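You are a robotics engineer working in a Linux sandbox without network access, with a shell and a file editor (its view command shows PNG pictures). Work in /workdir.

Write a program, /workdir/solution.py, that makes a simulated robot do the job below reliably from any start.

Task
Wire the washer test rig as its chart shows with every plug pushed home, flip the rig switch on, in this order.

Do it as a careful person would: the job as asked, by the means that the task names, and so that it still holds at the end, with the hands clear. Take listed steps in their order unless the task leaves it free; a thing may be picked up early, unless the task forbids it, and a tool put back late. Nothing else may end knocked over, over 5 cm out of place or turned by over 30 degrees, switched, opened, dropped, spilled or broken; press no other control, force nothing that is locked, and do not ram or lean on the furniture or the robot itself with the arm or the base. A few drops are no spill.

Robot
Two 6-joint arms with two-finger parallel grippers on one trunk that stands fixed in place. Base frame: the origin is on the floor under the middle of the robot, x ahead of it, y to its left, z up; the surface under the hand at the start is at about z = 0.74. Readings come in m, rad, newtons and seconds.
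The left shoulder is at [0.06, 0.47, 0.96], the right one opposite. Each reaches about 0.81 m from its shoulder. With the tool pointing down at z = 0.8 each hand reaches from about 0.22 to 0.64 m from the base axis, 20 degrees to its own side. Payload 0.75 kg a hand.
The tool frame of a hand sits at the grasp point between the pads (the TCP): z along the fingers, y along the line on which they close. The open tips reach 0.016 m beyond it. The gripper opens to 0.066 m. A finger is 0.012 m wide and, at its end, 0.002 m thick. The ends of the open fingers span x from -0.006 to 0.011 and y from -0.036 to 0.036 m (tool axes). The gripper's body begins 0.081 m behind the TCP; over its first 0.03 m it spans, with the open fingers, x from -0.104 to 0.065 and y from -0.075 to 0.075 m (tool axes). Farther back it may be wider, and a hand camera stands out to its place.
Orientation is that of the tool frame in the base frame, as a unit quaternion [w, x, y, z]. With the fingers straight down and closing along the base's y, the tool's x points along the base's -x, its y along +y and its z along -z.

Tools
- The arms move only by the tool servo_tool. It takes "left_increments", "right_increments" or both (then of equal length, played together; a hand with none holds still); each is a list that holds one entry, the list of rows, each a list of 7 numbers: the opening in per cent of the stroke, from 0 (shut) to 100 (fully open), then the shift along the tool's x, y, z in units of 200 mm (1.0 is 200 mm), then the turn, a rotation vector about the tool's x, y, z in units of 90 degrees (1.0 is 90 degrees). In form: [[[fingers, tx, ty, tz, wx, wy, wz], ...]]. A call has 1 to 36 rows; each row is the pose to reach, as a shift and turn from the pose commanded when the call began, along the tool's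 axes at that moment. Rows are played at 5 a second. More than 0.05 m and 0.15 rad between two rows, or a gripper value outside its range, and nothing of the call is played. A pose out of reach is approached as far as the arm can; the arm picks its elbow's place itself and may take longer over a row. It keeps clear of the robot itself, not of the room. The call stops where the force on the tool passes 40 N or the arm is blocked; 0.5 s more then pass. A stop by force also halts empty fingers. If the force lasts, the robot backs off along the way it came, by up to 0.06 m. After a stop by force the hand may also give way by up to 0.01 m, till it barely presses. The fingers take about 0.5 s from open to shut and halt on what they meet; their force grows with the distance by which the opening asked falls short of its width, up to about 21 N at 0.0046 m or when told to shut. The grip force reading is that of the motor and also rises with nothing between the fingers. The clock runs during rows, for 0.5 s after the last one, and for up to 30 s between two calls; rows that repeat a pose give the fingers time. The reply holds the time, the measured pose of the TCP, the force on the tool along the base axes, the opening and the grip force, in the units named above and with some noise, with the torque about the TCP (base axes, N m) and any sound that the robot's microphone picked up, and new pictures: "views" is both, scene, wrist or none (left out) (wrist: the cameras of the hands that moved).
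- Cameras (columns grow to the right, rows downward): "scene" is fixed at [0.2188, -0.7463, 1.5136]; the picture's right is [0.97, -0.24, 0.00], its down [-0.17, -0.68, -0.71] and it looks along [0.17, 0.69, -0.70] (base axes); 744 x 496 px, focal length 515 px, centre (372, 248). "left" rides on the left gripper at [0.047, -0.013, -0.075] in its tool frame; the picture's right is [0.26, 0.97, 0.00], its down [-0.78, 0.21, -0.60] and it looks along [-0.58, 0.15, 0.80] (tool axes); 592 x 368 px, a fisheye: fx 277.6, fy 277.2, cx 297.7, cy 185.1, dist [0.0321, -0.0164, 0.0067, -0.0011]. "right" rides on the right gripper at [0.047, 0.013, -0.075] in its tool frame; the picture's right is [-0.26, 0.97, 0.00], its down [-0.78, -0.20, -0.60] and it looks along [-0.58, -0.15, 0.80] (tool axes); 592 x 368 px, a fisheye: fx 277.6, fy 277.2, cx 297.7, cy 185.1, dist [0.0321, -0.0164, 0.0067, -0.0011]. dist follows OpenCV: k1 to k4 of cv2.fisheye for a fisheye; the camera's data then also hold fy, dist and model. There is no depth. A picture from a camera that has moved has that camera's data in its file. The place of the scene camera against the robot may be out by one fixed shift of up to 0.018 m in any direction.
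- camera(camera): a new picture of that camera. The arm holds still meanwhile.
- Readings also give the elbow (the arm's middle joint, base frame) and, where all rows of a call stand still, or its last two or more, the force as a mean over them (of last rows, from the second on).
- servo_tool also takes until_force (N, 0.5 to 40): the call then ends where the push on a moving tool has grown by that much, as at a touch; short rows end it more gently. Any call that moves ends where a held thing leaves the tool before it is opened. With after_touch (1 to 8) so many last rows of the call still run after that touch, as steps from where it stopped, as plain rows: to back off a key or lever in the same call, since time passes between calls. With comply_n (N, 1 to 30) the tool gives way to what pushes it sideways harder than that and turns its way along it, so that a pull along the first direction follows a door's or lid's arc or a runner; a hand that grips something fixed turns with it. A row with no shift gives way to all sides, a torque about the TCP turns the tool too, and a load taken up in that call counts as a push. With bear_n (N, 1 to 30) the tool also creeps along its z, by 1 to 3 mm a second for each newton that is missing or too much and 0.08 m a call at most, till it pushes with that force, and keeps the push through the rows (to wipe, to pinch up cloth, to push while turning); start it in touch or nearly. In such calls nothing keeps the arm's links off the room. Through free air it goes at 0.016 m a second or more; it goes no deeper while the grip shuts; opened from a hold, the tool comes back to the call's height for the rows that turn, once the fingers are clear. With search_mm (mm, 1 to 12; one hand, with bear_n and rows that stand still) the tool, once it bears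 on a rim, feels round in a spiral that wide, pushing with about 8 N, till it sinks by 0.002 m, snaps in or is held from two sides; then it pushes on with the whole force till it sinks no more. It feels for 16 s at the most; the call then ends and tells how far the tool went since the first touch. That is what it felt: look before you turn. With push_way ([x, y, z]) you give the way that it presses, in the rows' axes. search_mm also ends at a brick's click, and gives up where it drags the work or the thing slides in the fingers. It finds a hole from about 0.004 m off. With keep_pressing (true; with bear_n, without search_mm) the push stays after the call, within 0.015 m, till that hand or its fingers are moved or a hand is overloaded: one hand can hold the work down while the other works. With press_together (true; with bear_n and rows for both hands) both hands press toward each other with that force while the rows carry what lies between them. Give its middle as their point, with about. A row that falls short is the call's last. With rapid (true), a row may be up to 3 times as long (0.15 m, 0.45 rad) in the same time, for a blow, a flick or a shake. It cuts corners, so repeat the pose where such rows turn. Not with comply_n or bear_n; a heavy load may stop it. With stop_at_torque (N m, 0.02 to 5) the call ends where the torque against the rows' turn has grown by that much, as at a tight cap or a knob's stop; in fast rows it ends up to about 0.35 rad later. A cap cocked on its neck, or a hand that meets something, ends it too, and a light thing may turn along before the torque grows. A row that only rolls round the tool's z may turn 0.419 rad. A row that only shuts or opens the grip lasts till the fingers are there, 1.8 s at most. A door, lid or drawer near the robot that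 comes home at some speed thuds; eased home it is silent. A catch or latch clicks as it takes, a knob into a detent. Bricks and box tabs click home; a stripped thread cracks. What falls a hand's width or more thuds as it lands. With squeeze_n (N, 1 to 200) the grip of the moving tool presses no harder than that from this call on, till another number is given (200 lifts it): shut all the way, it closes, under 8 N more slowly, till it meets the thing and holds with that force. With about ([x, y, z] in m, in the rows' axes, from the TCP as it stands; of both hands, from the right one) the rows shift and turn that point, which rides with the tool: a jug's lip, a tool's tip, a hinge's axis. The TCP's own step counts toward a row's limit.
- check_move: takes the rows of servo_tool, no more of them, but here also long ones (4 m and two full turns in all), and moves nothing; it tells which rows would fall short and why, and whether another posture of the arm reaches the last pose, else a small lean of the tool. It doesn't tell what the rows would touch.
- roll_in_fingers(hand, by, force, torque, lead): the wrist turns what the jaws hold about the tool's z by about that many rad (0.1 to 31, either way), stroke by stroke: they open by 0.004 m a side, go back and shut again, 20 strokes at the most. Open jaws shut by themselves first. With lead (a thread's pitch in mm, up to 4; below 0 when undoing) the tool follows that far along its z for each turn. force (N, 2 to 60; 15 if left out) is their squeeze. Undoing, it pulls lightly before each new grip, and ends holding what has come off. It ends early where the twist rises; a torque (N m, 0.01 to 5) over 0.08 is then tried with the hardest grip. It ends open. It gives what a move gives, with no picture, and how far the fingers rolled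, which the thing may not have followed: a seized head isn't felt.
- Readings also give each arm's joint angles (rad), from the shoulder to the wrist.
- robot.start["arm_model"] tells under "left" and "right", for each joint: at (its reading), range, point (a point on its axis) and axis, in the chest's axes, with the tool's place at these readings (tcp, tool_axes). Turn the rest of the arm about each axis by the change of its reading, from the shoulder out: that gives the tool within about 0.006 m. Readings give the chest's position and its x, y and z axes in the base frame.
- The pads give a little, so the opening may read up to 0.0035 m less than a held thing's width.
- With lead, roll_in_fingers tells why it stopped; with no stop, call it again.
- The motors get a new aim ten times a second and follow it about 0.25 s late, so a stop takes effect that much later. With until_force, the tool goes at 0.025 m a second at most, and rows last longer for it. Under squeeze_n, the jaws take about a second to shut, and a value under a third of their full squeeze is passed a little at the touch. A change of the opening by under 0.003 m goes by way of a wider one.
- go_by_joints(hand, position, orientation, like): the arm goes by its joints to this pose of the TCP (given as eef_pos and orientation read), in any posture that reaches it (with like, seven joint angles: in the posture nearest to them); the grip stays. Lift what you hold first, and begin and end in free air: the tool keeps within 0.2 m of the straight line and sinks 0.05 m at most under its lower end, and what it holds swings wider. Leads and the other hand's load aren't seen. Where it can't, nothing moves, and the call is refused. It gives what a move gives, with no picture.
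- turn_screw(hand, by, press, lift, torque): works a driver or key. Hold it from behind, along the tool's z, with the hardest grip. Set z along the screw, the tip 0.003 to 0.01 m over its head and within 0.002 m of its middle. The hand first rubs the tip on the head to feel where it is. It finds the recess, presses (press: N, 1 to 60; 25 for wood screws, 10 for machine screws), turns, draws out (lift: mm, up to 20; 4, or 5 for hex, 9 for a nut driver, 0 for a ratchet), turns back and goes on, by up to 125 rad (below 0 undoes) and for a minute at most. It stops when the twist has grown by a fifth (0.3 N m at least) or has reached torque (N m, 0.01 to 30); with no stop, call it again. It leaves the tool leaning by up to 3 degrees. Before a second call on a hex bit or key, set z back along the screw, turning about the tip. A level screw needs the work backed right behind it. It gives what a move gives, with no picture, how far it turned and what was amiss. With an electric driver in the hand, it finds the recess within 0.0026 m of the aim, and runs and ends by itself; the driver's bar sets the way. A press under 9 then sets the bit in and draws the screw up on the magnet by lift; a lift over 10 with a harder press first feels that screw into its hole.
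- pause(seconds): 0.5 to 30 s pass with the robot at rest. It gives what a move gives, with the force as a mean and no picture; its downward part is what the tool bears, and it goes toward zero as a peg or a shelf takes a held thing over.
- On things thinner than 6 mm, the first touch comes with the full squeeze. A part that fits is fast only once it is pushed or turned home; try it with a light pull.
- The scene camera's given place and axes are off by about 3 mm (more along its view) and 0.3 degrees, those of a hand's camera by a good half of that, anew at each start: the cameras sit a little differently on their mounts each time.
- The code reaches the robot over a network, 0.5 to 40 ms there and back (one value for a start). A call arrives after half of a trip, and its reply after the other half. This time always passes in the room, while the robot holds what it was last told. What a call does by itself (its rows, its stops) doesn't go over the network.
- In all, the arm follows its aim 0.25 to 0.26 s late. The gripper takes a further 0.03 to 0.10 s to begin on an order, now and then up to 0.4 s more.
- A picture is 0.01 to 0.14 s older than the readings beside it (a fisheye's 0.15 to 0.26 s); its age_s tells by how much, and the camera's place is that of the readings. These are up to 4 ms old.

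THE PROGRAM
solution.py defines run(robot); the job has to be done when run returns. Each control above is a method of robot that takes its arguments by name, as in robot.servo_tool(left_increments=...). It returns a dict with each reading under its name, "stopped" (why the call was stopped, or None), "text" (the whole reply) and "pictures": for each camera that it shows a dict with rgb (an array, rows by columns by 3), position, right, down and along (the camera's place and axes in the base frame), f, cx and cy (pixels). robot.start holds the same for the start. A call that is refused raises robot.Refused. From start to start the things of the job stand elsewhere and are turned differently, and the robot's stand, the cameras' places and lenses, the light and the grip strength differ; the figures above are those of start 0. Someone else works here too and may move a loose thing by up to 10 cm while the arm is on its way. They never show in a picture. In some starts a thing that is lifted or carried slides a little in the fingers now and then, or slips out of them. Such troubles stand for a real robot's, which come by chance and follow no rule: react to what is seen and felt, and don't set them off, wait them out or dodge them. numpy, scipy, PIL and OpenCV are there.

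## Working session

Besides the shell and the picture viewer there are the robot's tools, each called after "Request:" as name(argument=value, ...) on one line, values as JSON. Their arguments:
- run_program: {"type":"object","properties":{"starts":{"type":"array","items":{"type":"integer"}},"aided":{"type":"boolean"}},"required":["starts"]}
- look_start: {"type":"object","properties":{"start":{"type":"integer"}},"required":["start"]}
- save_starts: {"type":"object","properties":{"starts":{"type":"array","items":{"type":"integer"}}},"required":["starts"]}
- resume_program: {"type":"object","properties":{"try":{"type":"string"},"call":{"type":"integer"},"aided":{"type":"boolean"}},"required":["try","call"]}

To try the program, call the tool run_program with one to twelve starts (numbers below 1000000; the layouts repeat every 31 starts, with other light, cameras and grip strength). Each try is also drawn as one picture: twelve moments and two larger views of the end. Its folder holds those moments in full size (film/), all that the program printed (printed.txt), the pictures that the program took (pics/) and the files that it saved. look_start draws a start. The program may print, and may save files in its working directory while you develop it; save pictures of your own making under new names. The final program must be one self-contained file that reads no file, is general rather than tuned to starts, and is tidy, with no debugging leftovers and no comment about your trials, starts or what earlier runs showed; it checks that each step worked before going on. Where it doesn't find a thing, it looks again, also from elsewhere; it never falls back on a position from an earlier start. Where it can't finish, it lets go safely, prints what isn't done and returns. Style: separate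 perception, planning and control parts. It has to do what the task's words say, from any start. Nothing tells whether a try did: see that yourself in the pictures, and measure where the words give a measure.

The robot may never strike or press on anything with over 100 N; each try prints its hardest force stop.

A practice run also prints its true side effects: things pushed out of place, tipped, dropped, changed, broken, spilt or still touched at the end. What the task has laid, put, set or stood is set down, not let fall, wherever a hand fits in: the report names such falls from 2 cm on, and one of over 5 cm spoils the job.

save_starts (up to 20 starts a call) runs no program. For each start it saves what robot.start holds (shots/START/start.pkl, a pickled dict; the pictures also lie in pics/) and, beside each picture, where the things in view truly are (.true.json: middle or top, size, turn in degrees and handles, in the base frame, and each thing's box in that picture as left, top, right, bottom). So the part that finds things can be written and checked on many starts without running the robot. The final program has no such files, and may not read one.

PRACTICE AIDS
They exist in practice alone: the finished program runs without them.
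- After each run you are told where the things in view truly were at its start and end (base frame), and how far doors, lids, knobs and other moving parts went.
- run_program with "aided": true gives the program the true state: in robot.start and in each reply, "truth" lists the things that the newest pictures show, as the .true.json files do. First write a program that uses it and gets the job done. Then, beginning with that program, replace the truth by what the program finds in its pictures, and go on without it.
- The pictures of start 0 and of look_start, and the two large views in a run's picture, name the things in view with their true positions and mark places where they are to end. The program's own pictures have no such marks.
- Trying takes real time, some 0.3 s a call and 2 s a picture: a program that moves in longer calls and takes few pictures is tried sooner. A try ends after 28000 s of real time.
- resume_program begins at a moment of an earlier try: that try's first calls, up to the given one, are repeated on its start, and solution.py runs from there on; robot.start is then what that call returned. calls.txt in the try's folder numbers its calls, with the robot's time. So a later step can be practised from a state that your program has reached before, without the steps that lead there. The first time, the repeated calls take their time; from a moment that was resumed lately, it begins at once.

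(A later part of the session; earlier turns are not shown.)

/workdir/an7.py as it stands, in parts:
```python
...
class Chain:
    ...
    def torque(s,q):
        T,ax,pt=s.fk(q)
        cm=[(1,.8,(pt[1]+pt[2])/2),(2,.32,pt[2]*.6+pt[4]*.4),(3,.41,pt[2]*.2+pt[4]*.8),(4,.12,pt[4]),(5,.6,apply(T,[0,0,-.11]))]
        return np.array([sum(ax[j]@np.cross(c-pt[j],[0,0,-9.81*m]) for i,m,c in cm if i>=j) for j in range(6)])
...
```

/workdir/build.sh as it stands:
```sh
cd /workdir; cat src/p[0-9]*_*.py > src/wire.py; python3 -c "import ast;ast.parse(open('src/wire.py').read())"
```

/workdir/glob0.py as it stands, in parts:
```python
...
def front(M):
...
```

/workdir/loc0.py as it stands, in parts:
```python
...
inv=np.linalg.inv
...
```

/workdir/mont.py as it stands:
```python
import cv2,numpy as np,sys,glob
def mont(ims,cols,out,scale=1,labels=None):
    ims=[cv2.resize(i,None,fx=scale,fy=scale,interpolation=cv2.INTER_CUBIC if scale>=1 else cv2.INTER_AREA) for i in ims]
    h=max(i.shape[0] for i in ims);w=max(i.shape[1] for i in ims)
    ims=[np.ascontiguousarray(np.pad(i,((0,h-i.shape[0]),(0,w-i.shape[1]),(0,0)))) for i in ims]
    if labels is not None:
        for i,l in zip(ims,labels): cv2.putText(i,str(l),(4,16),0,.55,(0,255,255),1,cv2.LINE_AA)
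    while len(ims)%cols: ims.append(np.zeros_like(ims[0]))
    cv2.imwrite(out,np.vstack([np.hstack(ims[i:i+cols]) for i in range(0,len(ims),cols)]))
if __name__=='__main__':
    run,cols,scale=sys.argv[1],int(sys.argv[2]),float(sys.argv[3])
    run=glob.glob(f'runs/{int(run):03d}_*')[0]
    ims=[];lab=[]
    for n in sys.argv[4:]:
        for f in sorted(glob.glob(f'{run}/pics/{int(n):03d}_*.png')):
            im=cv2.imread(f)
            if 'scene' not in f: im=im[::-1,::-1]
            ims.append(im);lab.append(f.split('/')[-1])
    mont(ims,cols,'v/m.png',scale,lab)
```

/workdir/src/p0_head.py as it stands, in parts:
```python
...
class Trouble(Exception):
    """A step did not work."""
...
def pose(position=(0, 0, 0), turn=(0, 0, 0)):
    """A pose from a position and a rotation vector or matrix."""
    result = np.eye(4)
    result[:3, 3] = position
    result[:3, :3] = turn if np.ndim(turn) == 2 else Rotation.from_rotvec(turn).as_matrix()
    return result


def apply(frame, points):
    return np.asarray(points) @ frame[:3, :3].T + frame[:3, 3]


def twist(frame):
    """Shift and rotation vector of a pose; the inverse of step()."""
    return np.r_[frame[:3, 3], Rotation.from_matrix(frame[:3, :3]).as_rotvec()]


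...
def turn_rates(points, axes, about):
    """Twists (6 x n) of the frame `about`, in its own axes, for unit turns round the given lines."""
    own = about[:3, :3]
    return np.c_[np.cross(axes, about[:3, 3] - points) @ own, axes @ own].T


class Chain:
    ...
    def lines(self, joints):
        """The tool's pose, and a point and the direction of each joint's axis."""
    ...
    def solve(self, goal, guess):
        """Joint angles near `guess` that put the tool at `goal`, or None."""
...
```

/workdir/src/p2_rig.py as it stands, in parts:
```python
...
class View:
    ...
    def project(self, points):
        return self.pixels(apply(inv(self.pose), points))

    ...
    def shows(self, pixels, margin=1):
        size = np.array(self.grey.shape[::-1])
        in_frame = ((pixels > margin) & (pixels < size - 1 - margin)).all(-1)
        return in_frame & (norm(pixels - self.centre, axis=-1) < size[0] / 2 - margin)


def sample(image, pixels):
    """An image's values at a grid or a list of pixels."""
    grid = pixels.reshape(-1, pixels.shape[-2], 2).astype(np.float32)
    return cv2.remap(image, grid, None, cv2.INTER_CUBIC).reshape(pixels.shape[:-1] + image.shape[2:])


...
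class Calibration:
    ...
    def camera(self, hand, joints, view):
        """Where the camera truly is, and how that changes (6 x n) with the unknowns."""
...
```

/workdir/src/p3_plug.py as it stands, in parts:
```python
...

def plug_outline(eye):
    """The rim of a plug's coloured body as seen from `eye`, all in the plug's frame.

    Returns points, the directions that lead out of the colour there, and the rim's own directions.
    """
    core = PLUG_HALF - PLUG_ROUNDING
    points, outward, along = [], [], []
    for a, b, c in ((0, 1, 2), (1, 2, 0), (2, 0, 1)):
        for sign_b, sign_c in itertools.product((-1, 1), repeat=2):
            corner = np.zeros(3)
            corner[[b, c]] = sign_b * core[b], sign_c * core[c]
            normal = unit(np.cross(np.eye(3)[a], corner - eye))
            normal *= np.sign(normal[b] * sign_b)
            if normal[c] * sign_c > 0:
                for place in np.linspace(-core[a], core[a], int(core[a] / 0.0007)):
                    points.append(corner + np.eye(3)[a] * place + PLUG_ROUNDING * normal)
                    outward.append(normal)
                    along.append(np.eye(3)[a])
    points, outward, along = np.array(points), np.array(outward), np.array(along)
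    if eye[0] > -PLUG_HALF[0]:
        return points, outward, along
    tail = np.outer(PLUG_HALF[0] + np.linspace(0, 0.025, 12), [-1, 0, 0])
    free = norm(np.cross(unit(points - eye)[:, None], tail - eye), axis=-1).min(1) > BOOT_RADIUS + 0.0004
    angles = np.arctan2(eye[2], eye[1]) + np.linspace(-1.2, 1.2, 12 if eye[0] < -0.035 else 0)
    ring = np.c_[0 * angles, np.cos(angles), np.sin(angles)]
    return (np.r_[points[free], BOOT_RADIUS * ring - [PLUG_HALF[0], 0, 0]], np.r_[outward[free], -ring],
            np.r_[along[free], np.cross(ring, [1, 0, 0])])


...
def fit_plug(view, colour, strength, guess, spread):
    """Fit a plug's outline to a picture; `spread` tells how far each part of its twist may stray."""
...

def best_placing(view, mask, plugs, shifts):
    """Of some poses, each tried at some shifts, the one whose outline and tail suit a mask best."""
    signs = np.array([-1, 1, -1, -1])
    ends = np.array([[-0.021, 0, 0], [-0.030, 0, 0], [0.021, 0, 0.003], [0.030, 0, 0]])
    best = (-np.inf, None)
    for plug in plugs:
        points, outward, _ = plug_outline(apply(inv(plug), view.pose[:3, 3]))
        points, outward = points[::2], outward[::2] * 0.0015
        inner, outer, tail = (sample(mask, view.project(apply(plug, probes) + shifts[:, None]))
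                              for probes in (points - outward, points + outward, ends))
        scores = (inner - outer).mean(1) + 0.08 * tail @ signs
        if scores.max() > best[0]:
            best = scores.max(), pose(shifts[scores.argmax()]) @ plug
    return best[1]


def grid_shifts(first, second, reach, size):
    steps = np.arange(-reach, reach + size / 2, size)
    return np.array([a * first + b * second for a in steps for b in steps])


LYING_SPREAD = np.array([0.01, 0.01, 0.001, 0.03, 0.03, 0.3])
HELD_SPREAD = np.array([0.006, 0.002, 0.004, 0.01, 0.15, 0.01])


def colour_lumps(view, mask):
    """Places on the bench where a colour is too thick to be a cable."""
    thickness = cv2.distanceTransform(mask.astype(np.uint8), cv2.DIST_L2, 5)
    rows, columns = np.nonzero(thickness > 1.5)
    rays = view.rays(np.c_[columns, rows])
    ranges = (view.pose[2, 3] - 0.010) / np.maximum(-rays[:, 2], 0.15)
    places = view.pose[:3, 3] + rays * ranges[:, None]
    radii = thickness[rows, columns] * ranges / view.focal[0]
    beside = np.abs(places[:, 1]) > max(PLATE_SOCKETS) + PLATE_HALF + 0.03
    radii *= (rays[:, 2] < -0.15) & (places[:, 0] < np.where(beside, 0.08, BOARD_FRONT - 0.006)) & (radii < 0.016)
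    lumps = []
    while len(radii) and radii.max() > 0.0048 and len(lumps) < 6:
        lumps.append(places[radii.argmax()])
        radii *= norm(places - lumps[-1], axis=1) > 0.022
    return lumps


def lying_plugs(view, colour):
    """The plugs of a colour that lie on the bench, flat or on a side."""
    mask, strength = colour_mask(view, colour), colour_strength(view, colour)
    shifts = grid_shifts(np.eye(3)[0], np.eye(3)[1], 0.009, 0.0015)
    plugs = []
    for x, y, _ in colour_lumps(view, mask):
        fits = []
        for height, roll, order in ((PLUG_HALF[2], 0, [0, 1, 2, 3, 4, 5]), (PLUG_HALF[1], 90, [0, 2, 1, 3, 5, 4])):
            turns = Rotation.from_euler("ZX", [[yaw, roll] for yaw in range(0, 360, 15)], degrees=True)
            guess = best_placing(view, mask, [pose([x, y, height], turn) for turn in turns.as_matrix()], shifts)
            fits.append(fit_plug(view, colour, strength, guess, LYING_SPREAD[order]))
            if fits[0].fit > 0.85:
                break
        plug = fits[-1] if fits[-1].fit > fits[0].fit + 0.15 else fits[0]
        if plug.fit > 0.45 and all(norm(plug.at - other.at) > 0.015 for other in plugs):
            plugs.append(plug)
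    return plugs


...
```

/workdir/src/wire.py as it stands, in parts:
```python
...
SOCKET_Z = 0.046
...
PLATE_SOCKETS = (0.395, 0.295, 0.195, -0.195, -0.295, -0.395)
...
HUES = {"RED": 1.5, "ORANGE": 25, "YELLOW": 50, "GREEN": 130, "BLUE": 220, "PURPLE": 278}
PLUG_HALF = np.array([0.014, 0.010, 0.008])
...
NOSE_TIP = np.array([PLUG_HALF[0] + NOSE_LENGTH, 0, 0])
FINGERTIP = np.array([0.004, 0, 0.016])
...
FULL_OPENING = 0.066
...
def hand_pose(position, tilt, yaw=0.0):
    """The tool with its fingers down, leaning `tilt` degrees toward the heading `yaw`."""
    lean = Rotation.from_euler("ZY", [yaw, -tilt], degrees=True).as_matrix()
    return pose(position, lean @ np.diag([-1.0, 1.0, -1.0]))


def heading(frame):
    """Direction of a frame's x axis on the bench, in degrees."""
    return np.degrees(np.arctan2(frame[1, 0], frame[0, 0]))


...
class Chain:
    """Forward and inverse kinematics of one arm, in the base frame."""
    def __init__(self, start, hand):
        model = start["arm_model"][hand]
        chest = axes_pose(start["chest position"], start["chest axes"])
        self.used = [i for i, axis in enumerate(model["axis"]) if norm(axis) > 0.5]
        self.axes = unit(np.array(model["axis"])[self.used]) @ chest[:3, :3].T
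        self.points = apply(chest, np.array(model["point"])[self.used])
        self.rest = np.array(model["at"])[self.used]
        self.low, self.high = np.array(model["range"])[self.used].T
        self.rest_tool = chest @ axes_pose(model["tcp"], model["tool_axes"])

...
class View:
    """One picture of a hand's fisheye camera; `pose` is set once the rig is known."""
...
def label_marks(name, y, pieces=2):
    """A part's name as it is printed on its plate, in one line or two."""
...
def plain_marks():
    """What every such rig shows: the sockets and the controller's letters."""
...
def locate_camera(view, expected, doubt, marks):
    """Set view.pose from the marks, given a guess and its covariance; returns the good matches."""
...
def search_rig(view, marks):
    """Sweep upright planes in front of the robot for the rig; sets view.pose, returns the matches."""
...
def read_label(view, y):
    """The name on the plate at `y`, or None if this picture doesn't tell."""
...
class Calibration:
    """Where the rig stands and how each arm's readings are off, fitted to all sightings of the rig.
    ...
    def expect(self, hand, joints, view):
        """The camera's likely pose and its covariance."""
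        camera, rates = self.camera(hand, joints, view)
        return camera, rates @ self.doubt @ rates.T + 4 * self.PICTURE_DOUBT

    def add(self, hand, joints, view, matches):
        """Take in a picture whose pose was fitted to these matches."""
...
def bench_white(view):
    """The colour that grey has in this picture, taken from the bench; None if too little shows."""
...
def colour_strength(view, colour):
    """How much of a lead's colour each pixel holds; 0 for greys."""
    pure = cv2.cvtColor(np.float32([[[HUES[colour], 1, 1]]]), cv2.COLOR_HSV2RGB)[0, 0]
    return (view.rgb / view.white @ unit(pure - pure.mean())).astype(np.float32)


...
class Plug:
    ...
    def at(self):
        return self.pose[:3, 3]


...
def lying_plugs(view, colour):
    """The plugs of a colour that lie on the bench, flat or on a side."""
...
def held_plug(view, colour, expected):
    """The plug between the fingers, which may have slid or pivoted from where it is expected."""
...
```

```bash
cd /workdir; python3 - <<'E'
s=open('src/p3_plug.py').read()
a=s.index('def best_placing');b=s.index('def grid_shifts')
s=s[:a]+'''def best_placing(view, mask, plugs, shifts):
    """Of some poses, each tried at some shifts, the one whose outline suits a mask best."""
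    best = (-np.inf, None)
    for plug in plugs:
        points, outward, _ = plug_outline(apply(inv(plug), view.pose[:3, 3]), boot=False)
        inner, outer = (sample(mask, view.project(apply(plug, points[::2] + outward[::2] * side) + shifts[:, None]))
                        for side in (-0.0015, 0.0015))
        scores = (inner - outer).mean(1)
        if scores.max() > best[0]:
            best = scores.max(), pose(shifts[scores.argmax()]) @ plug
    return best[1]


def tail_evidence(view, mask, plug):
    """How much the rear end of a plug's pose looks like a tail: a black boot, then the cable."""
    boot = view.project(apply(plug, [[-0.021, 0, 0], [-0.024, 0, 0]]))
    beside = view.project(apply(plug, [[-0.022, 0.014, -0.008], [-0.022, -0.014, -0.008]]))
    cable = view.project(apply(plug, [[[x, y, -0.001] for y in np.arange(-0.003, 0.0031, 0.001)]
                                      for x in (-0.030, -0.033, -0.036)]))
    darkness = 1 - sample(view.grey, boot).mean() / max(sample(view.grey, beside).max(), 1)
    return (np.clip(darkness, 0, 1) * view.shows(boot).all() + 0.1 * plug[0, 0]
            + sample(mask, cable).max(1).mean() * (1 - sample(mask, boot).max() / 2))


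'''+s[b:]
s=s.replace("def plug_outline(eye):","def plug_outline(eye, boot=True):").replace("if eye[0] > -PLUG_HALF[0]:","if not boot or eye[0] > -PLUG_HALF[0]:")
s=s.replace("for yaw in range(0, 360, 15)]","for yaw in range(0, 180, 15)]")
s=s.replace("""            fits.append(fit_plug(""","""            guess = max(guess, guess @ pose(turn=np.pi * guess[2, :3]), key=lambda way: tail_evidence(view, mask, way))
            fits.append(fit_plug(""")
s=s.replace("""& (radii < 0.016)
""","""& (radii < 0.016)
    radii *= norm(places[:, :2], axis=1) < 0.75
""")
open('src/p3_plug.py','w').write(s)
E
sh build.sh; python3 t1.py 5 2 14 22 | grep -E '^[A-Z]'
```

```text
RED (-130 163 8|6) (-130 163 8|7) (-130 164 8|6) (-130 164 8|5) (-130 164 8|5) (-129 166 8|5) (-129 166 8|-175) (-148 343 8|6) (-148 343 7|-174) (-148 343 7|-174) (-147 345 7|-175) (-149 346 7|-175)
ORANGE (-76 -393 8|8) (-75 -392 7|8) (-76 -392 8|8) (-76 -392 8|7) (-76 -392 7|6) (-76 -392 7|7) (-76 -391 8|6) (-76 -391 7|-174) (-76 -391 8|7) (-76 -391 8|7) (-76 -391 8|5) (-76 -391 8|6) (-76 -391 8|5) (-76 -391 8|7) (-76 -391 8|6) (-76 -391 8|7) (-76 -391 8|7) (-120 -105 8|9) (-121 -105 8|-171) (-120 -105 8|9) (-120 -105 8|9) (-120 -105 8|-171) (-121 -105 8|8) (-120 -105 8|-171)
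YELLOW (-159 -238 8|-179) (-159 -238 8|1) (-159 -238 9|2) (-159 -237 8|-179) (-160 -57 7|0)
GREEN (-64 70 9|-95) (-61 76 7|2) (-61 77 7|3) (-61 77 7|2) (-62 77 8|2) (-62 77 8|2) (-60 77 7|1) (-61 77 8|2) (-61 77 8|3) (-62 77 8|-178) (-61 77 7|-178) (-61 77 8|-178) (-62 77 8|2) (-61 78 8|2) (-61 78 8|2) (-61 78 8|2) (-61 78 8|2) (-62 78 8|-177) (-70 367 7|-178) (-70 367 7|1) (-70 367 7|-179) (-70 367 7|2) (-70 367 7|3) (-70 367 7|2) (-70 367 7|2) (-70 367 7|3) (-70 368 7|2) (-69 368 8|1) (-70 368 7|2) (-70 369 7|2) (-70 370 6|2) (-69 370 7|1) (-69 370 8|-3) (-70 371 7|0)
BLUE (-108 37 7|1) (-108 37 8|1) (-109 38 9|0) (-108 38 8|1) (-108 38 8|2) (-108 38 8|1) (-118 438 7|2) (-118 438 7|1) (-117 439 7|1) (-118 439 7|0) (-118 439 7|2) (-118 439 8|3) (-117 443 8|-178) (-117 443 8|179) (-118 443 7|1)
PURPLE (-144 -421 6|1) (-145 -420 6|-0) (-145 -419 7|6) (-145 -416 7|-1) (-145 -416 8|-1) (-145 -416 7|1) (-145 -416 8|0) (-145 -415 8|-176) (-166 -14 9|6)
RED (-67 155 8|8) (-67 155 7|-174) (-66 155 7|-174) (-67 155 8|6) (-67 155 8|7) (-66 155 7|6) (-67 155 8|6) (-66 155 7|7) (-67 155 7|6) (-67 155 8|-173) (-66 156 7|6) (-67 156 8|6) (-66 156 7|6) (-65 156 7|6) (-66 156 7|6) (-66 156 7|5) (-66 156 7|6) (-65 157 7|6) (-64 158 7|6) (-86 334 7|6) (-86 334 8|7) (-87 334 8|7) (-86 334 8|6) (-86 335 8|6) (-87 335 8|7) (-86 335 8|6) (-86 335 7|6) (-86 335 8|4) (-87 336 7|6) (-87 336 7|6) (-86 336 8|7) (-86 336 7|6) (-86 337 8|7)
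ORANGE (-112 -386 7|-71) (-111 -384 8|9) (-111 -384 8|7) (-111 -383 8|8) (-111 -383 8|7) (-110 -383 8|8) (-111 -383 8|7) (-111 -383 8|8) (-111 -383 8|8) (-111 -383 8|-173) (-111 -383 8|8) (-110 -383 8|7) (-111 -383 8|7) (-111 -382 9|10) (-115 -366 7|15) (-144 -95 8|8) (-144 -95 8|7) (-145 -95 8|7) (-145 -95 8|7) (-144 -95 8|7) (-145 -95 8|6) (-145 -94 8|6) (-145 -94 8|7) (-144 -94 8|6) (-145 -94 8|6)
YELLOW (-65 -336 7|16) (-65 -336 8|18) (-66 -336 7|15) (-65 -336 8|16) (-65 -336 7|16) (-66 -336 9|-164) (-66 -336 8|16) (-66 -336 8|16) (-66 -336 8|15) (-66 -336 8|16) (-66 -336 8|16) (-65 -336 8|16) (-66 -336 8|15) (-66 -335 8|15) (-66 -335 8|-165) (-66 -335 8|16) (-66 -335 8|19) (-112 -162 8|15) (-112 -162 8|15) (-112 -162 8|15) (-113 -162 8|16) (-111 -162 8|15) (-112 -162 8|16) (-112 -162 8|17) (-112 -161 8|16) (-112 -161 8|15) (-112 -161 8|16) (-112 -161 8|-165) (-112 -161 8|14) (-112 -161 8|14) (-112 -161 8|-166)
GREEN (-57 88 7|8) (-57 89 7|7) (-57 89 7|7) (-58 89 8|-174) (-57 89 7|7) (-57 89 8|7) (-57 89 8|-176) (-57 89 8|7) (-57 89 7|7) (-57 89 8|7) (-57 89 8|6) (-56 90 7|6) (-56 90 7|6) (-57 90 8|-175) (-60 90 9|-158) (-56 90 7|6) (-55 90 7|6) (-91 371 8|88) (-90 377 8|6) (-90 377 7|7) (-90 377 7|7) (-90 378 8|6) (-90 378 7|8) (-89 378 7|6) (-91 378 8|8) (-90 378 7|6) (-90 379 7|6) (-90 379 7|7) (-90 379 7|5) (-90 380 7|5)
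BLUE (-122 48 7|-1) (-122 49 8|-0) (-122 49 7|-0) (-122 49 8|-1) (-122 49 7|179) (-122 49 8|-0) (-121 49 8|1) (-122 49 8|0) (-120 50 7|-1) (-121 50 7|-1) (-135 448 8|7) (-135 449 8|7) (-134 449 7|7) (-134 449 7|6) (-134 449 7|6) (-134 449 7|6) (-134 449 7|7) (-134 449 7|-173) (-135 450 8|5) (-135 450 7|6) (-133 450 7|7) (-132 453 7|-1)
PURPLE (-99 -439 7|-177) (-99 -438 7|3) (-100 -438 7|3) (-100 -438 7|3) (-101 -437 7|1) (-100 -437 7|0) (-99 -437 7|1) (-99 -437 7|-179) (-100 -437 7|-2) (-100 -437 7|2) (-100 -437 7|-178) (-99 -437 7|1) (-100 -437 8|7) (-100 -436 8|-178) (-111 -37 8|-180) (-110 -36 8|-178) (-110 -36 8|2) (-110 -36 8|1) (-111 -36 8|2) (-110 -36 8|2) (-110 -36 7|2) (-111 -36 8|1) (-109 -36 7|2) (-110 -36 7|2) (-110 -35 7|-178) (-110 -35 7|3) (-110 -35 7|1)
RED (-78 126 9|-109S) (-64 139 7|17) (-64 140 7|16) (-64 140 8|18) (-64 140 7|-164) (-64 140 8|16) (-65 140 8|17) (-64 140 7|16) (-64 140 8|16) (-64 140 8|16) (-65 140 8|16) (-65 140 8|16) (-64 140 8|17) (-64 140 8|17) (-64 140 8|17) (-64 140 8|16) (-64 141 8|16) (-64 141 7|17) (-65 141 8|17) (-115 313 8|17) (-115 313 7|16) (-115 313 7|17) (-115 313 7|-164) (-115 313 8|-164) (-115 314 7|16) (-114 314 8|16) (-114 314 8|16) (-115 314 7|16) (-114 314 8|16) (-115 314 8|-164) (-115 314 7|15) (-115 314 8|16) (-115 314 7|16) (-115 314 8|-165) (-114 316 8|19)
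ORANGE (-187 -361 8|-21) (-187 -360 8|157) (-187 -360 8|-21) (-98 -84 8|-23) (-98 -83 8|158) (-98 -83 8|158) (-98 -83 8|-22) (-98 -83 8|-23) (-98 -83 7|158) (-98 -83 8|-22) (-98 -82 8|-22) (-98 -82 8|-23) (-98 -82 8|-22) (-98 -82 8|-22)
YELLOW (-97 -339 8|-9) (-97 -338 8|-8) (-97 -338 7|-8) (-97 -337 7|-7) (-97 -337 8|-8) (-97 -337 8|-9) (-97 -337 8|-7) (-97 -337 7|171) (-97 -337 8|-8) (-97 -337 8|172) (-97 -337 8|-8) (-97 -337 8|-8) (-97 -336 8|172) (-97 -336 7|172) (-98 -336 8|172) (-72 -160 8|-9) (-71 -159 7|-9) (-72 -159 8|-7) (-72 -159 8|-8) (-72 -159 8|-9) (-72 -159 8|-8) (-72 -159 8|-9) (-72 -159 8|-8) (-72 -159 8|172) (-72 -158 8|-8) (-72 -158 8|-7) (-72 -158 8|171) (-72 -158 8|-8) (-72 -158 8|-9) (-72 -158 8|172) (-72 -158 8|172) (-73 -158 8|-9) (-72 -158 8|-8) (-72 -158 8|-8)
GREEN (-190 117 7|-21) (-89 384 6|-20) (-89 385 7|-20) (-89 385 6|158) (-89 385 7|-20) (-89 385 7|-20) (-90 386 7|-21) (-90 386 7|-22) (-90 386 7|-21) (-89 386 7|-21) (-90 386 7|-21) (-90 386 7|-20) (-89 387 8|-22) (-89 387 7|-22) (-89 387 8|158) (-89 387 7|-20) (-88 387 7|-21) (-90 387 7|-20) (-88 392 7|157)
BLUE (-155 39 9|-12) (-92 434 6|-8) (-92 434 7|-6) (-92 434 7|-9) (-92 434 6|-9) (-91 435 6|-7) (-92 435 7|-8) (-92 435 7|-10) (-93 436 8|-7) (-91 436 6|-10) (-91 436 8|-6) (-92 436 6|-11) (-92 436 7|-10) (-92 436 7|-9) (-92 437 7|-9) (-90 437 7|-10) (-91 440 7|-17)
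PURPLE (-78 -432 7|11) (-79 -429 7|8) (-80 -428 7|2) (-79 -428 7|3) (-79 -427 7|3) (-79 -427 7|1) (-80 -426 7|2) (-80 -426 7|1) (-80 -426 7|0) (-79 -426 6|1) (-80 -426 6|0) (-80 -426 7|1) (-80 -426 8|0) (-80 -425 7|1) (-93 -27 7|1) (-93 -26 8|-177) (-94 -25 8|2) (-93 -25 8|3) (-94 -25 9|2) (-93 -25 7|3) (-93 -25 7|3) (-94 -25 9|-180) (-94 -25 9|2) (-93 -24 7|5)
RED (-106 119 7|-7) (-107 119 8|-7) (-106 119 8|-8) (-106 119 8|-8) (-106 120 8|-9) (-107 120 8|-8) (-107 120 8|-8) (-106 120 8|-8) (-106 120 7|-8) (-106 121 8|-9) (-106 121 7|-8) (-81 297 7|-10) (-81 298 8|-6) (-81 298 8|-8) (-81 298 8|-8) (-81 298 8|-8) (-81 298 8|-8) (-81 298 8|-8) (-81 298 8|-8) (-80 299 8|-8) (-81 299 7|-8) (-80 300 7|-8) (-80 300 7|-6) (-80 301 7|-8)
ORANGE (-83 -390 8|36) (-84 -388 8|168) (-84 -388 7|170) (-84 -388 8|-10) (-84 -388 8|171) (-84 -387 8|-8) (-84 -387 8|-8) (-84 -387 8|-10) (-84 -387 8|-9) (-84 -387 8|-10) (-84 -387 8|-8) (-84 -387 8|-8) (-84 -387 8|-8) (-84 -387 8|-9) (-84 -387 8|-9) (-84 -387 7|171) (-85 -386 8|-2) (-116 -101 8|-9) (-116 -101 8|-10) (-115 -100 8|170) (-115 -100 8|171) (-116 -100 8|-10) (-116 -100 8|-9) (-116 -100 8|-10) (-116 -100 8|170) (-116 -100 8|-10) (-116 -99 8|-9) (-116 -99 8|-10) (-116 -99 8|-10) (-116 -99 8|-10) (-116 -99 8|-10) (-116 -99 8|-10)
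YELLOW (-98 -334 8|84) (-101 -331 9|-1) (-101 -331 8|-6) (-100 -331 8|-6) (-101 -330 8|-7) (-101 -330 8|-7) (-101 -330 8|-7) (-101 -330 8|-6) (-101 -330 8|-7) (-101 -330 8|173) (-101 -330 8|-6) (-101 -330 8|-7) (-101 -330 8|-7) (-101 -330 8|174) (-101 -329 8|-7) (-104 -313 10|12S) (-79 -152 8|-7) (-79 -152 8|-6) (-79 -152 8|-7) (-80 -151 8|-8) (-80 -151 8|-7) (-80 -151 8|-8) (-80 -151 8|-7) (-80 -151 8|-6) (-80 -151 8|-7) (-80 -151 8|-7) (-80 -151 8|-6) (-80 -151 8|-7) (-80 -151 8|-7) (-80 -151 8|-8)
GREEN (-145 77 7|2) (-145 77 7|2) (-145 77 7|1) (-145 78 8|-0) (-145 78 8|0) (-145 78 8|-0) (-145 78 9|0) (-145 79 8|0) (-145 79 8|-0) (-144 79 7|0) (-144 368 7|0) (-144 368 7|-0) (-144 369 7|-179) (-144 369 7|0) (-144 369 8|0) (-144 369 7|0) (-143 370 7|-1) (-144 371 8|-0) (-144 372 7|-1)
BLUE (-128 28 8|13) (-128 29 7|6) (-128 29 7|8) (-128 29 7|5) (-130 30 9|6) (-128 31 8|7) (-128 31 7|-173) (-129 31 8|7) (-129 31 8|6) (-128 31 7|7) (-129 31 9|6) (-128 32 7|8) (-214 423 8|14)
PURPLE (-122 -446 7|176) (-123 -443 7|-8) (-123 -442 7|-8) (-123 -442 7|-7) (-123 -442 7|-9) (-123 -442 7|-8) (-123 -442 8|173) (-123 -442 8|-9) (-123 -442 8|-8) (-80 -47 7|-174) (-79 -46 8|-159) (-80 -46 8|-2) (-81 -45 8|176) (-81 -45 8|-2) (-80 -45 8|-2) (-81 -45 8|-2) (-81 -45 8|-2) (-81 -45 8|-3) (-81 -45 8|-3) (-82 -44 8|-3) (-81 -44 8|-3) (-81 -44 7|-2) (-81 -44 7|-2) (-81 -44 7|-1)
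```

```bash
cd /workdir; cat > t2.py <<'E'
import sys;sys.path.insert(0,'src')
from wire import *
import pickle,time,json,glob,os
from mont import mont
from dbg import *
if not os.path.exists('views6.pkl'):
  V=[]
  for st in (2,5,14,22):
    S,L=pickle.load(open(f'runs/006_start{st}/log.pkl','rb'))
    ch={h:Chain(S,h) for h in ('left','right')};cal=Calibration(ch);marks=plain_marks();names={};seen=set();white={}
    for k,(h,p,R,o) in enumerate(L):
        if h not in o['pictures']: continue
        v=View(o['pictures'][h]);q=np.array(o[h+'_joint angles'])[ch[h].used]
        if h not in seen: m=search_rig(v,marks);seen.add(h);T0=v.pose
        else: T0,C=cal.expect(h,q,v);m=locate_camera(v,T0,C,marks)
        if len(m.points): cal.add(h,q,v,m)
        for y in PLATE_SOCKETS:
            if y not in names and (n:=read_label(v,y)): names[y]=n;marks+=label_marks(n,y)
        w=bench_white(v);v.white=white[h]=white.get(h) if w is None else w
        V.append((st,k,v))
  pickle.dump(V,open('views6.pkl','wb'))
V=pickle.load(open('views6.pkl','rb'));ims=[];n=0;lab=[]
for st,k,v in V[::int(sys.argv[1])]:
    for c in HUES:
        for p in lying_plugs(v,c):
            n+=1
            if abs(heading(p.pose))>34 or abs(p.pose[2,2])<.9: ims.append(crop(v,p.pose));lab.append('%d/%d %.2f %.0f'%(st,k,p.fit,p.distance*1000))
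print(n,len(ims));mont(ims[:40],8,'v/m.png',1,lab)
E
cat > dbg.py <<'E'
import sys;sys.path.insert(0,'/workdir/src')
import wire as W,numpy as np,cv2
np.set_printoptions(suppress=True,linewidth=200,precision=2)
def nose_box():
    return np.array([[x,y,z] for x in (.014,.026) for y in (-.006,.006) for z in (-.004,.004)])
def crop(v,P,size=220,span=.034,extra=()):
    u=v.project(P[:3,3]);r=span/np.linalg.norm(P[:3,3]-v.pose[:3,3])*v.focal[0];s=size/2/r
    A=np.array([[-s,0,size/2+s*u[0]],[0,-s,size/2+s*u[1]]])
    im=cv2.warpAffine(np.clip(255*(v.rgb[...,::-1]/255.)**.7,0,255).astype(np.uint8),A,(size,size),flags=cv2.INTER_CUBIC)
    f=lambda X:(v.project(X)@A[:,:2].T+A[:,2]).round().astype(int)
    for a in f(W.apply(P,W.plug_outline(W.apply(W.inv(P),v.pose[:3,3]))[0])): cv2.circle(im,tuple(a),0,(255,255,255),-1)
    for a in f(W.apply(P,nose_box())): cv2.circle(im,tuple(a),1,(255,0,255),-1)
    for X in extra:
        for a in f(X): cv2.circle(im,tuple(a),1,(0,255,255),-1)
    return im
E
python3 t2.py 2
```

```text
268 48
```

View /workdir/v/m.png

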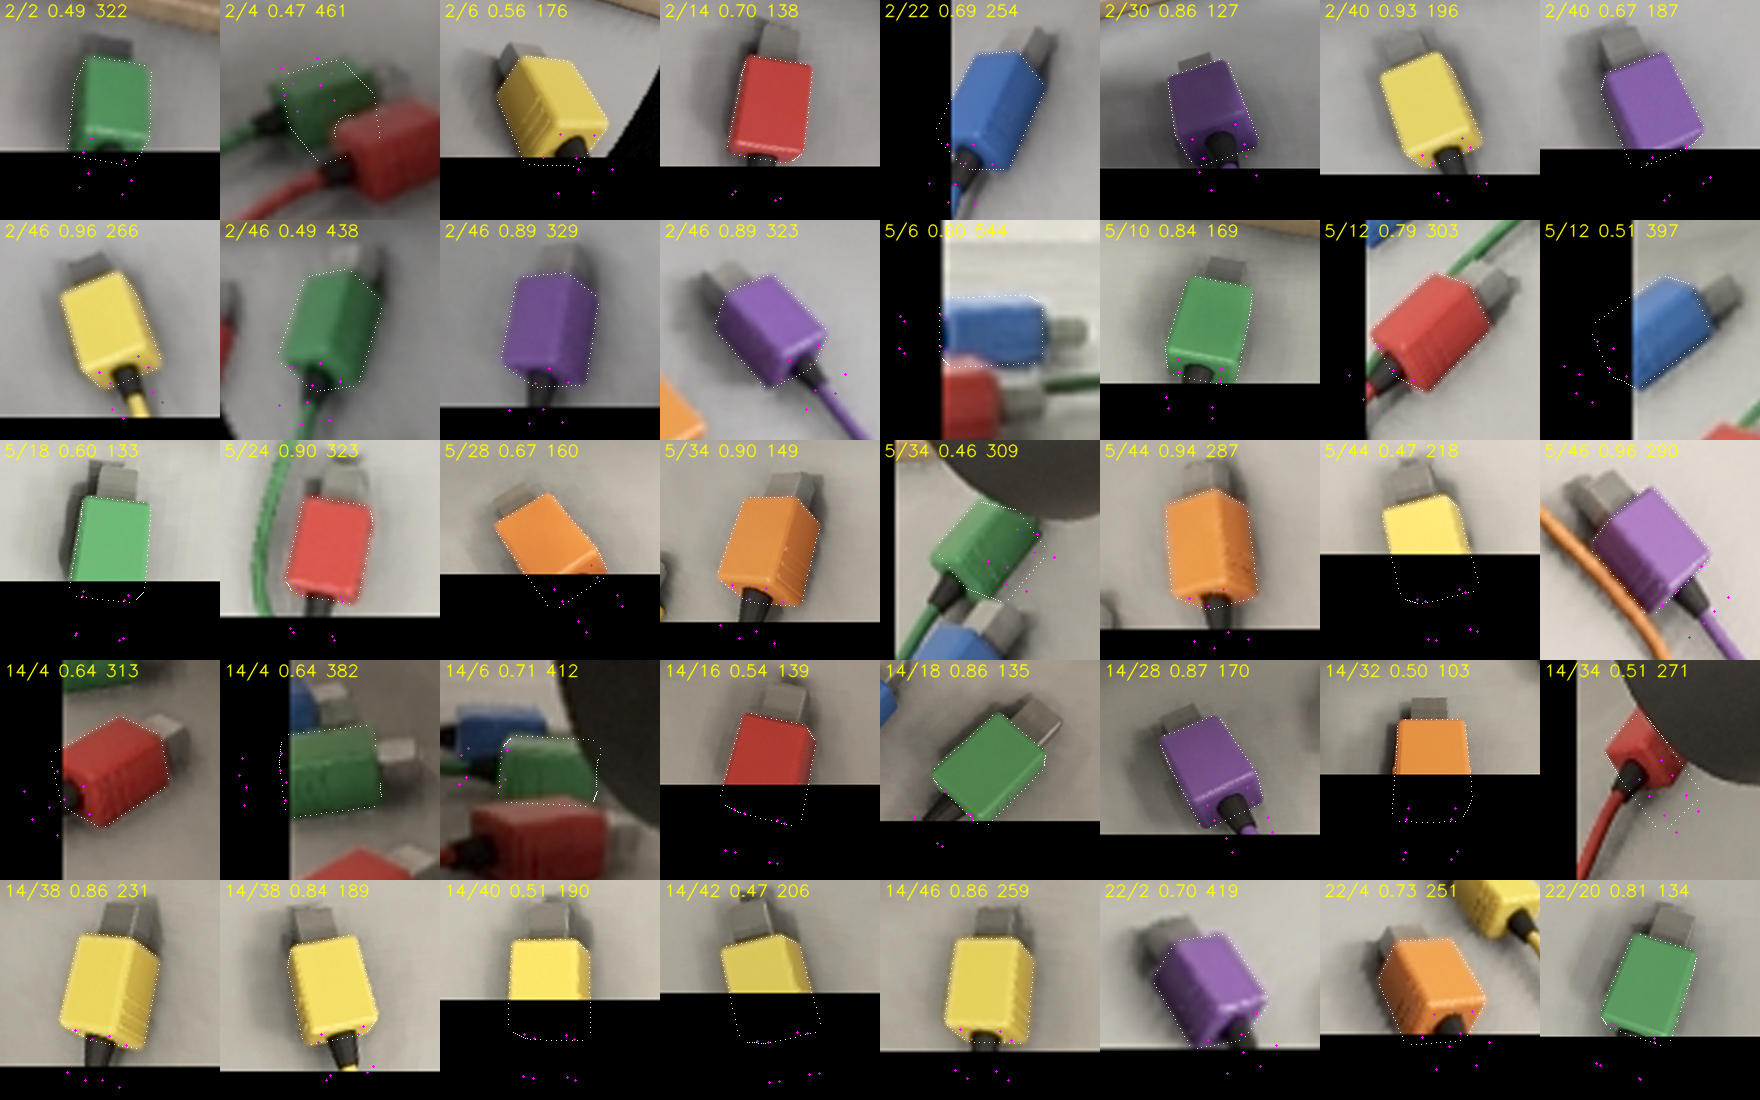

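```bash
cd /workdir; python3 - <<'E'
s=open('src/p3_plug.py').read()
s=s.replace("for yaw in range(0, 180, 15)]","for yaw in range(-90, 90, 15)]")
a=s.index("            guess = max(guess");b=s.index("            if fits[0].fit > 0.85")
s=s[:a]+"""            plug = fit_plug(view, colour, strength, guess, LYING_SPREAD[order])
            reverse = plug.pose @ pose(turn=np.pi * plug.pose[2, :3])
            if tail_evidence(view, mask, reverse) > tail_evidence(view, mask, plug.pose) + 0.5:
                plug = fit_plug(view, colour, strength, reverse, LYING_SPREAD[order])
            fits.append(plug)
"""+s[b:]
s=s.replace("""    return (np.clip(darkness, 0, 1) * view.shows(boot).all() + 0.1 * plug[0, 0]
            + sample(mask, cable).max(1).mean() * (1 - sample(mask, boot).max() / 2))
""","""    uncoloured = view.shows(boot).all() and sample(mask, boot).max() < 0.5
    return uncoloured * (0.5 * np.clip(darkness, 0, 1) + sample(mask, cable).max(1).mean())
""")
s=s.replace("if plug.fit > 0.45 and","if plug.fit > 0.5 and")
open('src/p3_plug.py','w').write(s)
E
cat > src/p6_arm.py <<'E'
# ======================================================================================
# Control: one arm
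# ======================================================================================
class Arm:
    """Moves one arm to true poses, allowing for its calibration and for the friction in its joints.

    A joint only turns once its command leads it by enough to beat the friction.  `lead` is the
    estimate of command minus reading, so that a joint that is to turn back is first told to cross
    that dead band.
    """
    DEAD_BAND = np.array([0.0025, 0.012, 0.006, 0.0025, 0.0027, 0.003])
    MAX_ROWS = 36

    def __init__(self, robot, hand, calibration):
        self.robot, self.hand, self.calibration = robot, hand, calibration
        self.chain = calibration.chains[hand]
        self.side = 1 if hand == "left" else -1
        self.grip = FULL_OPENING
        self.lead = np.zeros(6)
        self.note(robot.start)

    def note(self, reply):
        """Take in the readings of a reply; the tool's pose tells the joints more finely than they read."""
        self.reply = reply
        self.opening = reply[f"{self.hand}_opening"]
        self.force = np.array(reply[f"{self.hand}_force"])
        coarse = np.array(reply[f"{self.hand}_joint angles"])[self.chain.used]
        turn = Rotation.from_quat(np.roll(reply[f"{self.hand}_orientation"], -1)).as_matrix()
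        tool, points, axes = self.chain.lines(coarse)
        trust = np.array([1e4] * 3 + [1.6e3] * 3)
        rates = turn_rates(points, axes, tool) * trust[:, None]
        error = twist(inv(tool) @ pose(reply[f"{self.hand}_eef_pos"], turn)) * trust
        self.joints = coarse + np.linalg.solve(rates.T @ rates + 2e3 ** 2 * np.eye(6), rates.T @ error)

    @property
    def tool(self):
        return self.calibration.tool(self.hand, self.joints)

    def joints_for(self, goal, guess=None):
        """The joint readings at which the tool is truly at `goal`, or None if it can't get there."""
        offsets = self.calibration.offsets(self.hand)
        joints = self.chain.solve(self.calibration.rig @ goal, (self.joints if guess is None else guess) + offsets)
        return None if joints is None else joints - offsets

    def band(self, joints):
        """The leads at which each joint begins to turn down and up; the shoulder's grows with its load."""
        points = self.chain.lines(joints)[1]
        low = -self.DEAD_BAND.copy()
        low[1] = min(low[1], 0.014 - 0.088 * norm((points[2] + points[4])[:2] / 2 - points[1, :2]) - 0.012)
        return low, self.DEAD_BAND

    def lead_for(self, joints, turn):
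        low, high = self.band(joints)
        return np.where(turn > 0.0007, high, np.where(turn < -0.0007, low, np.clip(self.lead, low, high)))

    def play(self, aims, grips, free=True, **options):
        """Send commands, given as joint angles, as rows; `free` says that nothing is touched."""
        before = self.joints
        origin = inv(self.chain.tool(self.joints + self.lead))
        rows = [[100 * grip / FULL_OPENING, *(twist(origin @ self.chain.tool(aim)) / ([0.2] * 3 + [np.pi / 2] * 3))]
                for aim, grip in zip(aims, grips)]
        self.note(self.robot.servo_tool(**{f"{self.hand}_increments": [np.array(rows).tolist()]}, **options))
        self.grip = grips[-1]
        self.lead = aims[-1] - self.joints
        if self.reply["stopped"] or "bear_n" in options:
            self.lead = np.zeros(6)
        elif free:
            turned = self.joints - before
            self.lead = self.lead_for(self.joints, turned * (np.abs(turned) > 0.003))
        return self.reply

    def move(self, *goals, grip=None, speed=0.15, hold=2, **options):
        """Go through poses, evenly in the joints, at `speed` (m/s); the fingers go to `grip` at once."""
        grip = self.grip if grip is None else grip
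        joints, aim, aims = self.joints, self.joints + self.lead, []
        for goal in goals:
            target = self.joints_for(goal, joints)
            if target is None:
                raise Trouble(f"the {self.hand} arm can't reach a pose")
            first, aim = joints + self.lead_for(joints, target - joints), target + self.lead_for(target, target - joints)
            change = twist(inv(self.chain.tool(joints)) @ self.chain.tool(target))
            count = max(norm(change[:3]) * 5 / speed, norm(change[3:]) / 0.1, np.abs(target - joints).max() / 0.15)
            aims += list(np.linspace(first, aim, int(count) + 2)[1:])
            joints = target
        aims += [aim] * hold
        while len(aims) > self.MAX_ROWS:
            if self.play(aims[:self.MAX_ROWS - 6], [grip] * (self.MAX_ROWS - 6))["stopped"]:
                return self.reply
            aims = aims[self.MAX_ROWS - 6:]
        return self.play(aims, [grip] * len(aims), **options)

    def settle(self, goal, point=(0, 0, 0), within=0.0007, tries=6):
        """Correct until a point that rides with the tool is where `goal` puts it; returns the miss."""
        for attempt in range(tries + 1):
            miss = norm(apply(self.tool, point) - apply(goal, point))
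            if miss < within or attempt == tries:
                return miss
            self.move(goal, speed=0.05, hold=1)

    def set_grip(self, grip, rows=4, **options):
        return self.play([self.joints + self.lead] * rows, [grip] * rows, free=False, **options)


E
cat > src/p7_tmp.py <<'E'
class Bench:
    def __init__(self, robot):
        self.robot = robot
        self.calibration = Calibration({hand: Chain(robot.start, hand) for hand in ("left", "right")})
        self.arms = {hand: Arm(robot, hand, self.calibration) for hand in ("left", "right")}
        self.marks = plain_marks()
        self.parts = {}
        self.whites = {}

    def look(self, arm):
        if arm.hand not in arm.reply["pictures"]:
            arm.set_grip(arm.grip, 1, views="wrist")
        view = View(arm.reply["pictures"][arm.hand])
        if arm.hand in self.whites:
            matches = locate_camera(view, *self.calibration.expect(arm.hand, arm.joints, view), self.marks)
        else:
            matches = search_rig(view, self.marks)
        if len(matches.points):
            self.calibration.add(arm.hand, arm.joints, view, matches)
        for y in PLATE_SOCKETS:
            if y not in self.parts and (name := read_label(view, y)):
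                self.parts[y] = name
                self.marks += label_marks(name, y)
        white = bench_white(view)
        view.white = self.whites[arm.hand] = self.whites.get(arm.hand) if white is None else white
        view.tool = view.pose @ inv(self.calibration.camera(arm.hand, arm.joints, view)[0]) @ arm.tool
        view.n = len(matches.points)
        return view
E
sh build.sh; python3 t2.py 2; python3 - <<'E'
import sys;sys.path.insert(0,'/workdir');sys.path.insert(0,'/workdir/src')
from dbg import *
import pickle
from an7 import Chain as C2
S,L=pickle.load(open('/workdir/runs/006_start2/log.pkl','rb'));ch=W.Chain(S,'left');c2=C2(S['arm_model']['left'],S['chest position']);A=[]
for h,p,R,o in L[:24]:
    if h=='left':
        q=np.array(o['left_joint angles'])[ch.used];pt=ch.lines(q)[1];A.append((np.linalg.norm((pt[2]+pt[4])[:2]/2-pt[1,:2]),c2.torque(q)[1]))
A=np.array(A);c=np.polyfit(A[:,0],A[:,1],1);print(c,np.std(np.polyval(c,A[:,0])-A[:,1]),A[:,0].min(),A[:,0].max())
E
```

```text
260 3
[18.28  0.68] 0.0806607232540723 0.12224336237856646 0.4028028400523535
```

```bash
cd /workdir; python3 - <<'E'
s=open('src/p6_arm.py').read()
s=s.replace("low[1] = min(low[1], 0.014 - 0.088 * norm((points[2] + points[4])[:2] / 2 - points[1, :2]) - 0.012)","low[1] = -0.002 - 0.078 * norm((points[2] + points[4])[:2] / 2 - points[1, :2])")
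open('src/p6_arm.py','w').write(s)
E
sh build.sh
cat > proxy.py <<'E'
import pickle,sys,time,traceback
class Proxy:
    """logs every call and reply to log.pkl (a stream of pickles)"""
    def __init__(s,robot):
        s._r=robot;s.start=robot.start;s.Refused=robot.Refused;s._f=open('log.pkl','wb');pickle.dump(robot.start,s._f);s.n=0
    def __getattr__(s,name):
        def call(**kw):
            try: o=getattr(s._r,name)(**kw)
            except s._r.Refused as e: pickle.dump((name,kw,str(e)),s._f);s._f.flush();raise
            pickle.dump((name,kw,o),s._f);s._f.flush();s.n+=1;return o
        return call
def load(path):
    f=open(path,'rb');S=pickle.load(f);L=[]
    while True:
        try: L.append(pickle.load(f))
        except (EOFError,pickle.UnpicklingError): return S,L
E
cat > solution.py <<'E'
import sys,os,pickle; sys.path[:0]=['/workdir','/workdir/src']
from wire import *
from proxy import Proxy
import dbg
from mont import mont
def tail(o): return o['text'].split('chest axes')[1][55:].replace('\n',' ')[:330]
def run(robot):
    robot=Proxy(robot);B=Bench(robot);L,R=B.arms['left'],B.arms['right'];ims=[]
    R.move(inv(B.calibration.rig)@hand_pose([.33,-.35,1.0],10))
    L.move(inv(B.calibration.rig)@hand_pose([.36,.2,.96],35),grip=0,views='wrist');B.look(L)
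    L.move(hand_pose([-.15,.02,.14],40),views='wrist');B.look(L)
    def show(tag,goal,point=(0,0,0)): print(robot.n,tag,'miss',(apply(L.tool,point)-apply(goal,point))*1000,np.degrees(twist(L.tool@inv(goal))[3:]),'F',L.force,'op',L.opening,L.reply['stopped'],tail(L.reply))
    for colour,ya,y,tilt,mode in (('RED',.33,.195,12,0),('RED',.15,.066,30,1),('GREEN',.37,.295,10,2)):
        L.move(hand_pose([-.13,ya,.2],10),grip=FULL_OPENING,views='wrist');v=B.look(L)
        p=min([p for p in lying_plugs(v,colour)],key=lambda p:abs(p.at[1]-ya))
        t=np.radians(tilt);G=hand_pose([-.001+.007*np.tan(t),0,-.008+.002+.005*np.sin(t)],tilt)@pose(-FINGERTIP)
        def flat(p): return pose([*p.at[:2],.008],[0,0,np.radians(heading(p.pose))])
        goal=pose([0,0,.04])@flat(p)@G;L.move(goal,grip=.04,views='wrist');show('hover',goal);v=B.look(L)
        p=min(lying_plugs(v,colour),key=lambda q:norm(q.at-p.at));print(p.at*1000,p.fit);ims.append(dbg.crop(v,p.pose,300))
        goal=pose([0,0,.008])@flat(p)@G;L.move(goal,speed=.06);show('low',goal)
        goal=flat(p)@G
        for k in range(3): L.move(goal,speed=.05,hold=1);show('settle',goal)
        L.set_grip(0,5,views='wrist');show('shut',goal);v=B.look(L)
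        h=held_plug(v,colour,v.tool@inv(G));print(' held',h.fit,h.at*1000,twist(G@inv(v.tool)@h.pose)*1000);ims.append(dbg.crop(v,h.pose,300));G=inv(h.pose)@v.tool
        home=pose([-PLUG_HALF[0],y,SOCKET_Z]);front=pose([-.012-.012,0,0])@home
        L.move(pose([-.005,0,.05])@L.tool,pose([-.015,0,.012])@front@G,front@G,speed=.1,views='wrist');show('front',front@G);v=B.look(L)
        h=held_plug(v,colour,v.tool@inv(G));print(' held',v.n,h.fit,h.at*1000,twist(G@inv(v.tool)@h.pose)*1000,'tool',twist(inv(L.tool)@v.tool)*1000);ims.append(dbg.crop(v,h.pose,300));G=inv(h.pose)@v.tool
        tip=apply(inv(G),NOSE_TIP);goal=pose([-.012-.004,0,0])@home@G
        for k in range(5):
            L.move(goal,speed=.05,hold=1);show('align',goal,tip)
            if norm(apply(L.tool,tip)-apply(goal,tip))<.0005: break
        v=B.look(L);h=held_plug(v,colour,v.tool@inv(G));print(' held',v.n,h.fit,h.at*1000,twist(G@inv(v.tool)@h.pose)*1000,'tool',twist(inv(L.tool)@v.tool)*1000);ims.append(dbg.crop(v,h.pose,300))
        way=(L.tool[:3,:3].T@[1,0,0]).tolist()
        if mode==0:
            for d in (-.012,-.008,-.004,0,.004): goal=pose([d,0,0])@home@G;L.move(goal,speed=.02,free=False);show('push',home@G,tip)
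        elif mode==1:
            L.set_grip(0,10,bear_n=15,push_way=way,search_mm=4);show('search',home@G,tip)
        else:
            L.set_grip(0,15,bear_n=15,push_way=way);show('bear',home@G,tip)
        v=B.look(L);h=held_plug(v,colour,v.tool@inv(G));print(' held',v.n,h.fit,h.at*1000,twist(G@inv(v.tool)@h.pose)*1000,'tool',twist(inv(L.tool)@v.tool)*1000);ims.append(dbg.crop(v,h.pose,300))
        L.set_grip(.032,4);show('open',home@G,tip)
        L.move(L.tool@pose([0,0,-.04]),speed=.06,views='wrist');v=B.look(L)
        h=fit_plug(v,colour,colour_strength(v,colour),home,np.array([.01,.001,.001,.03,.03,.03]));print(' in',h.fit,twist(inv(home)@h.pose)*1000);ims.append(dbg.crop(v,h.pose,300))
        mont(ims,6,'crops.png')
        L.move(pose([-.04,0,.05])@L.tool)
E
```

```text
(no output)
```

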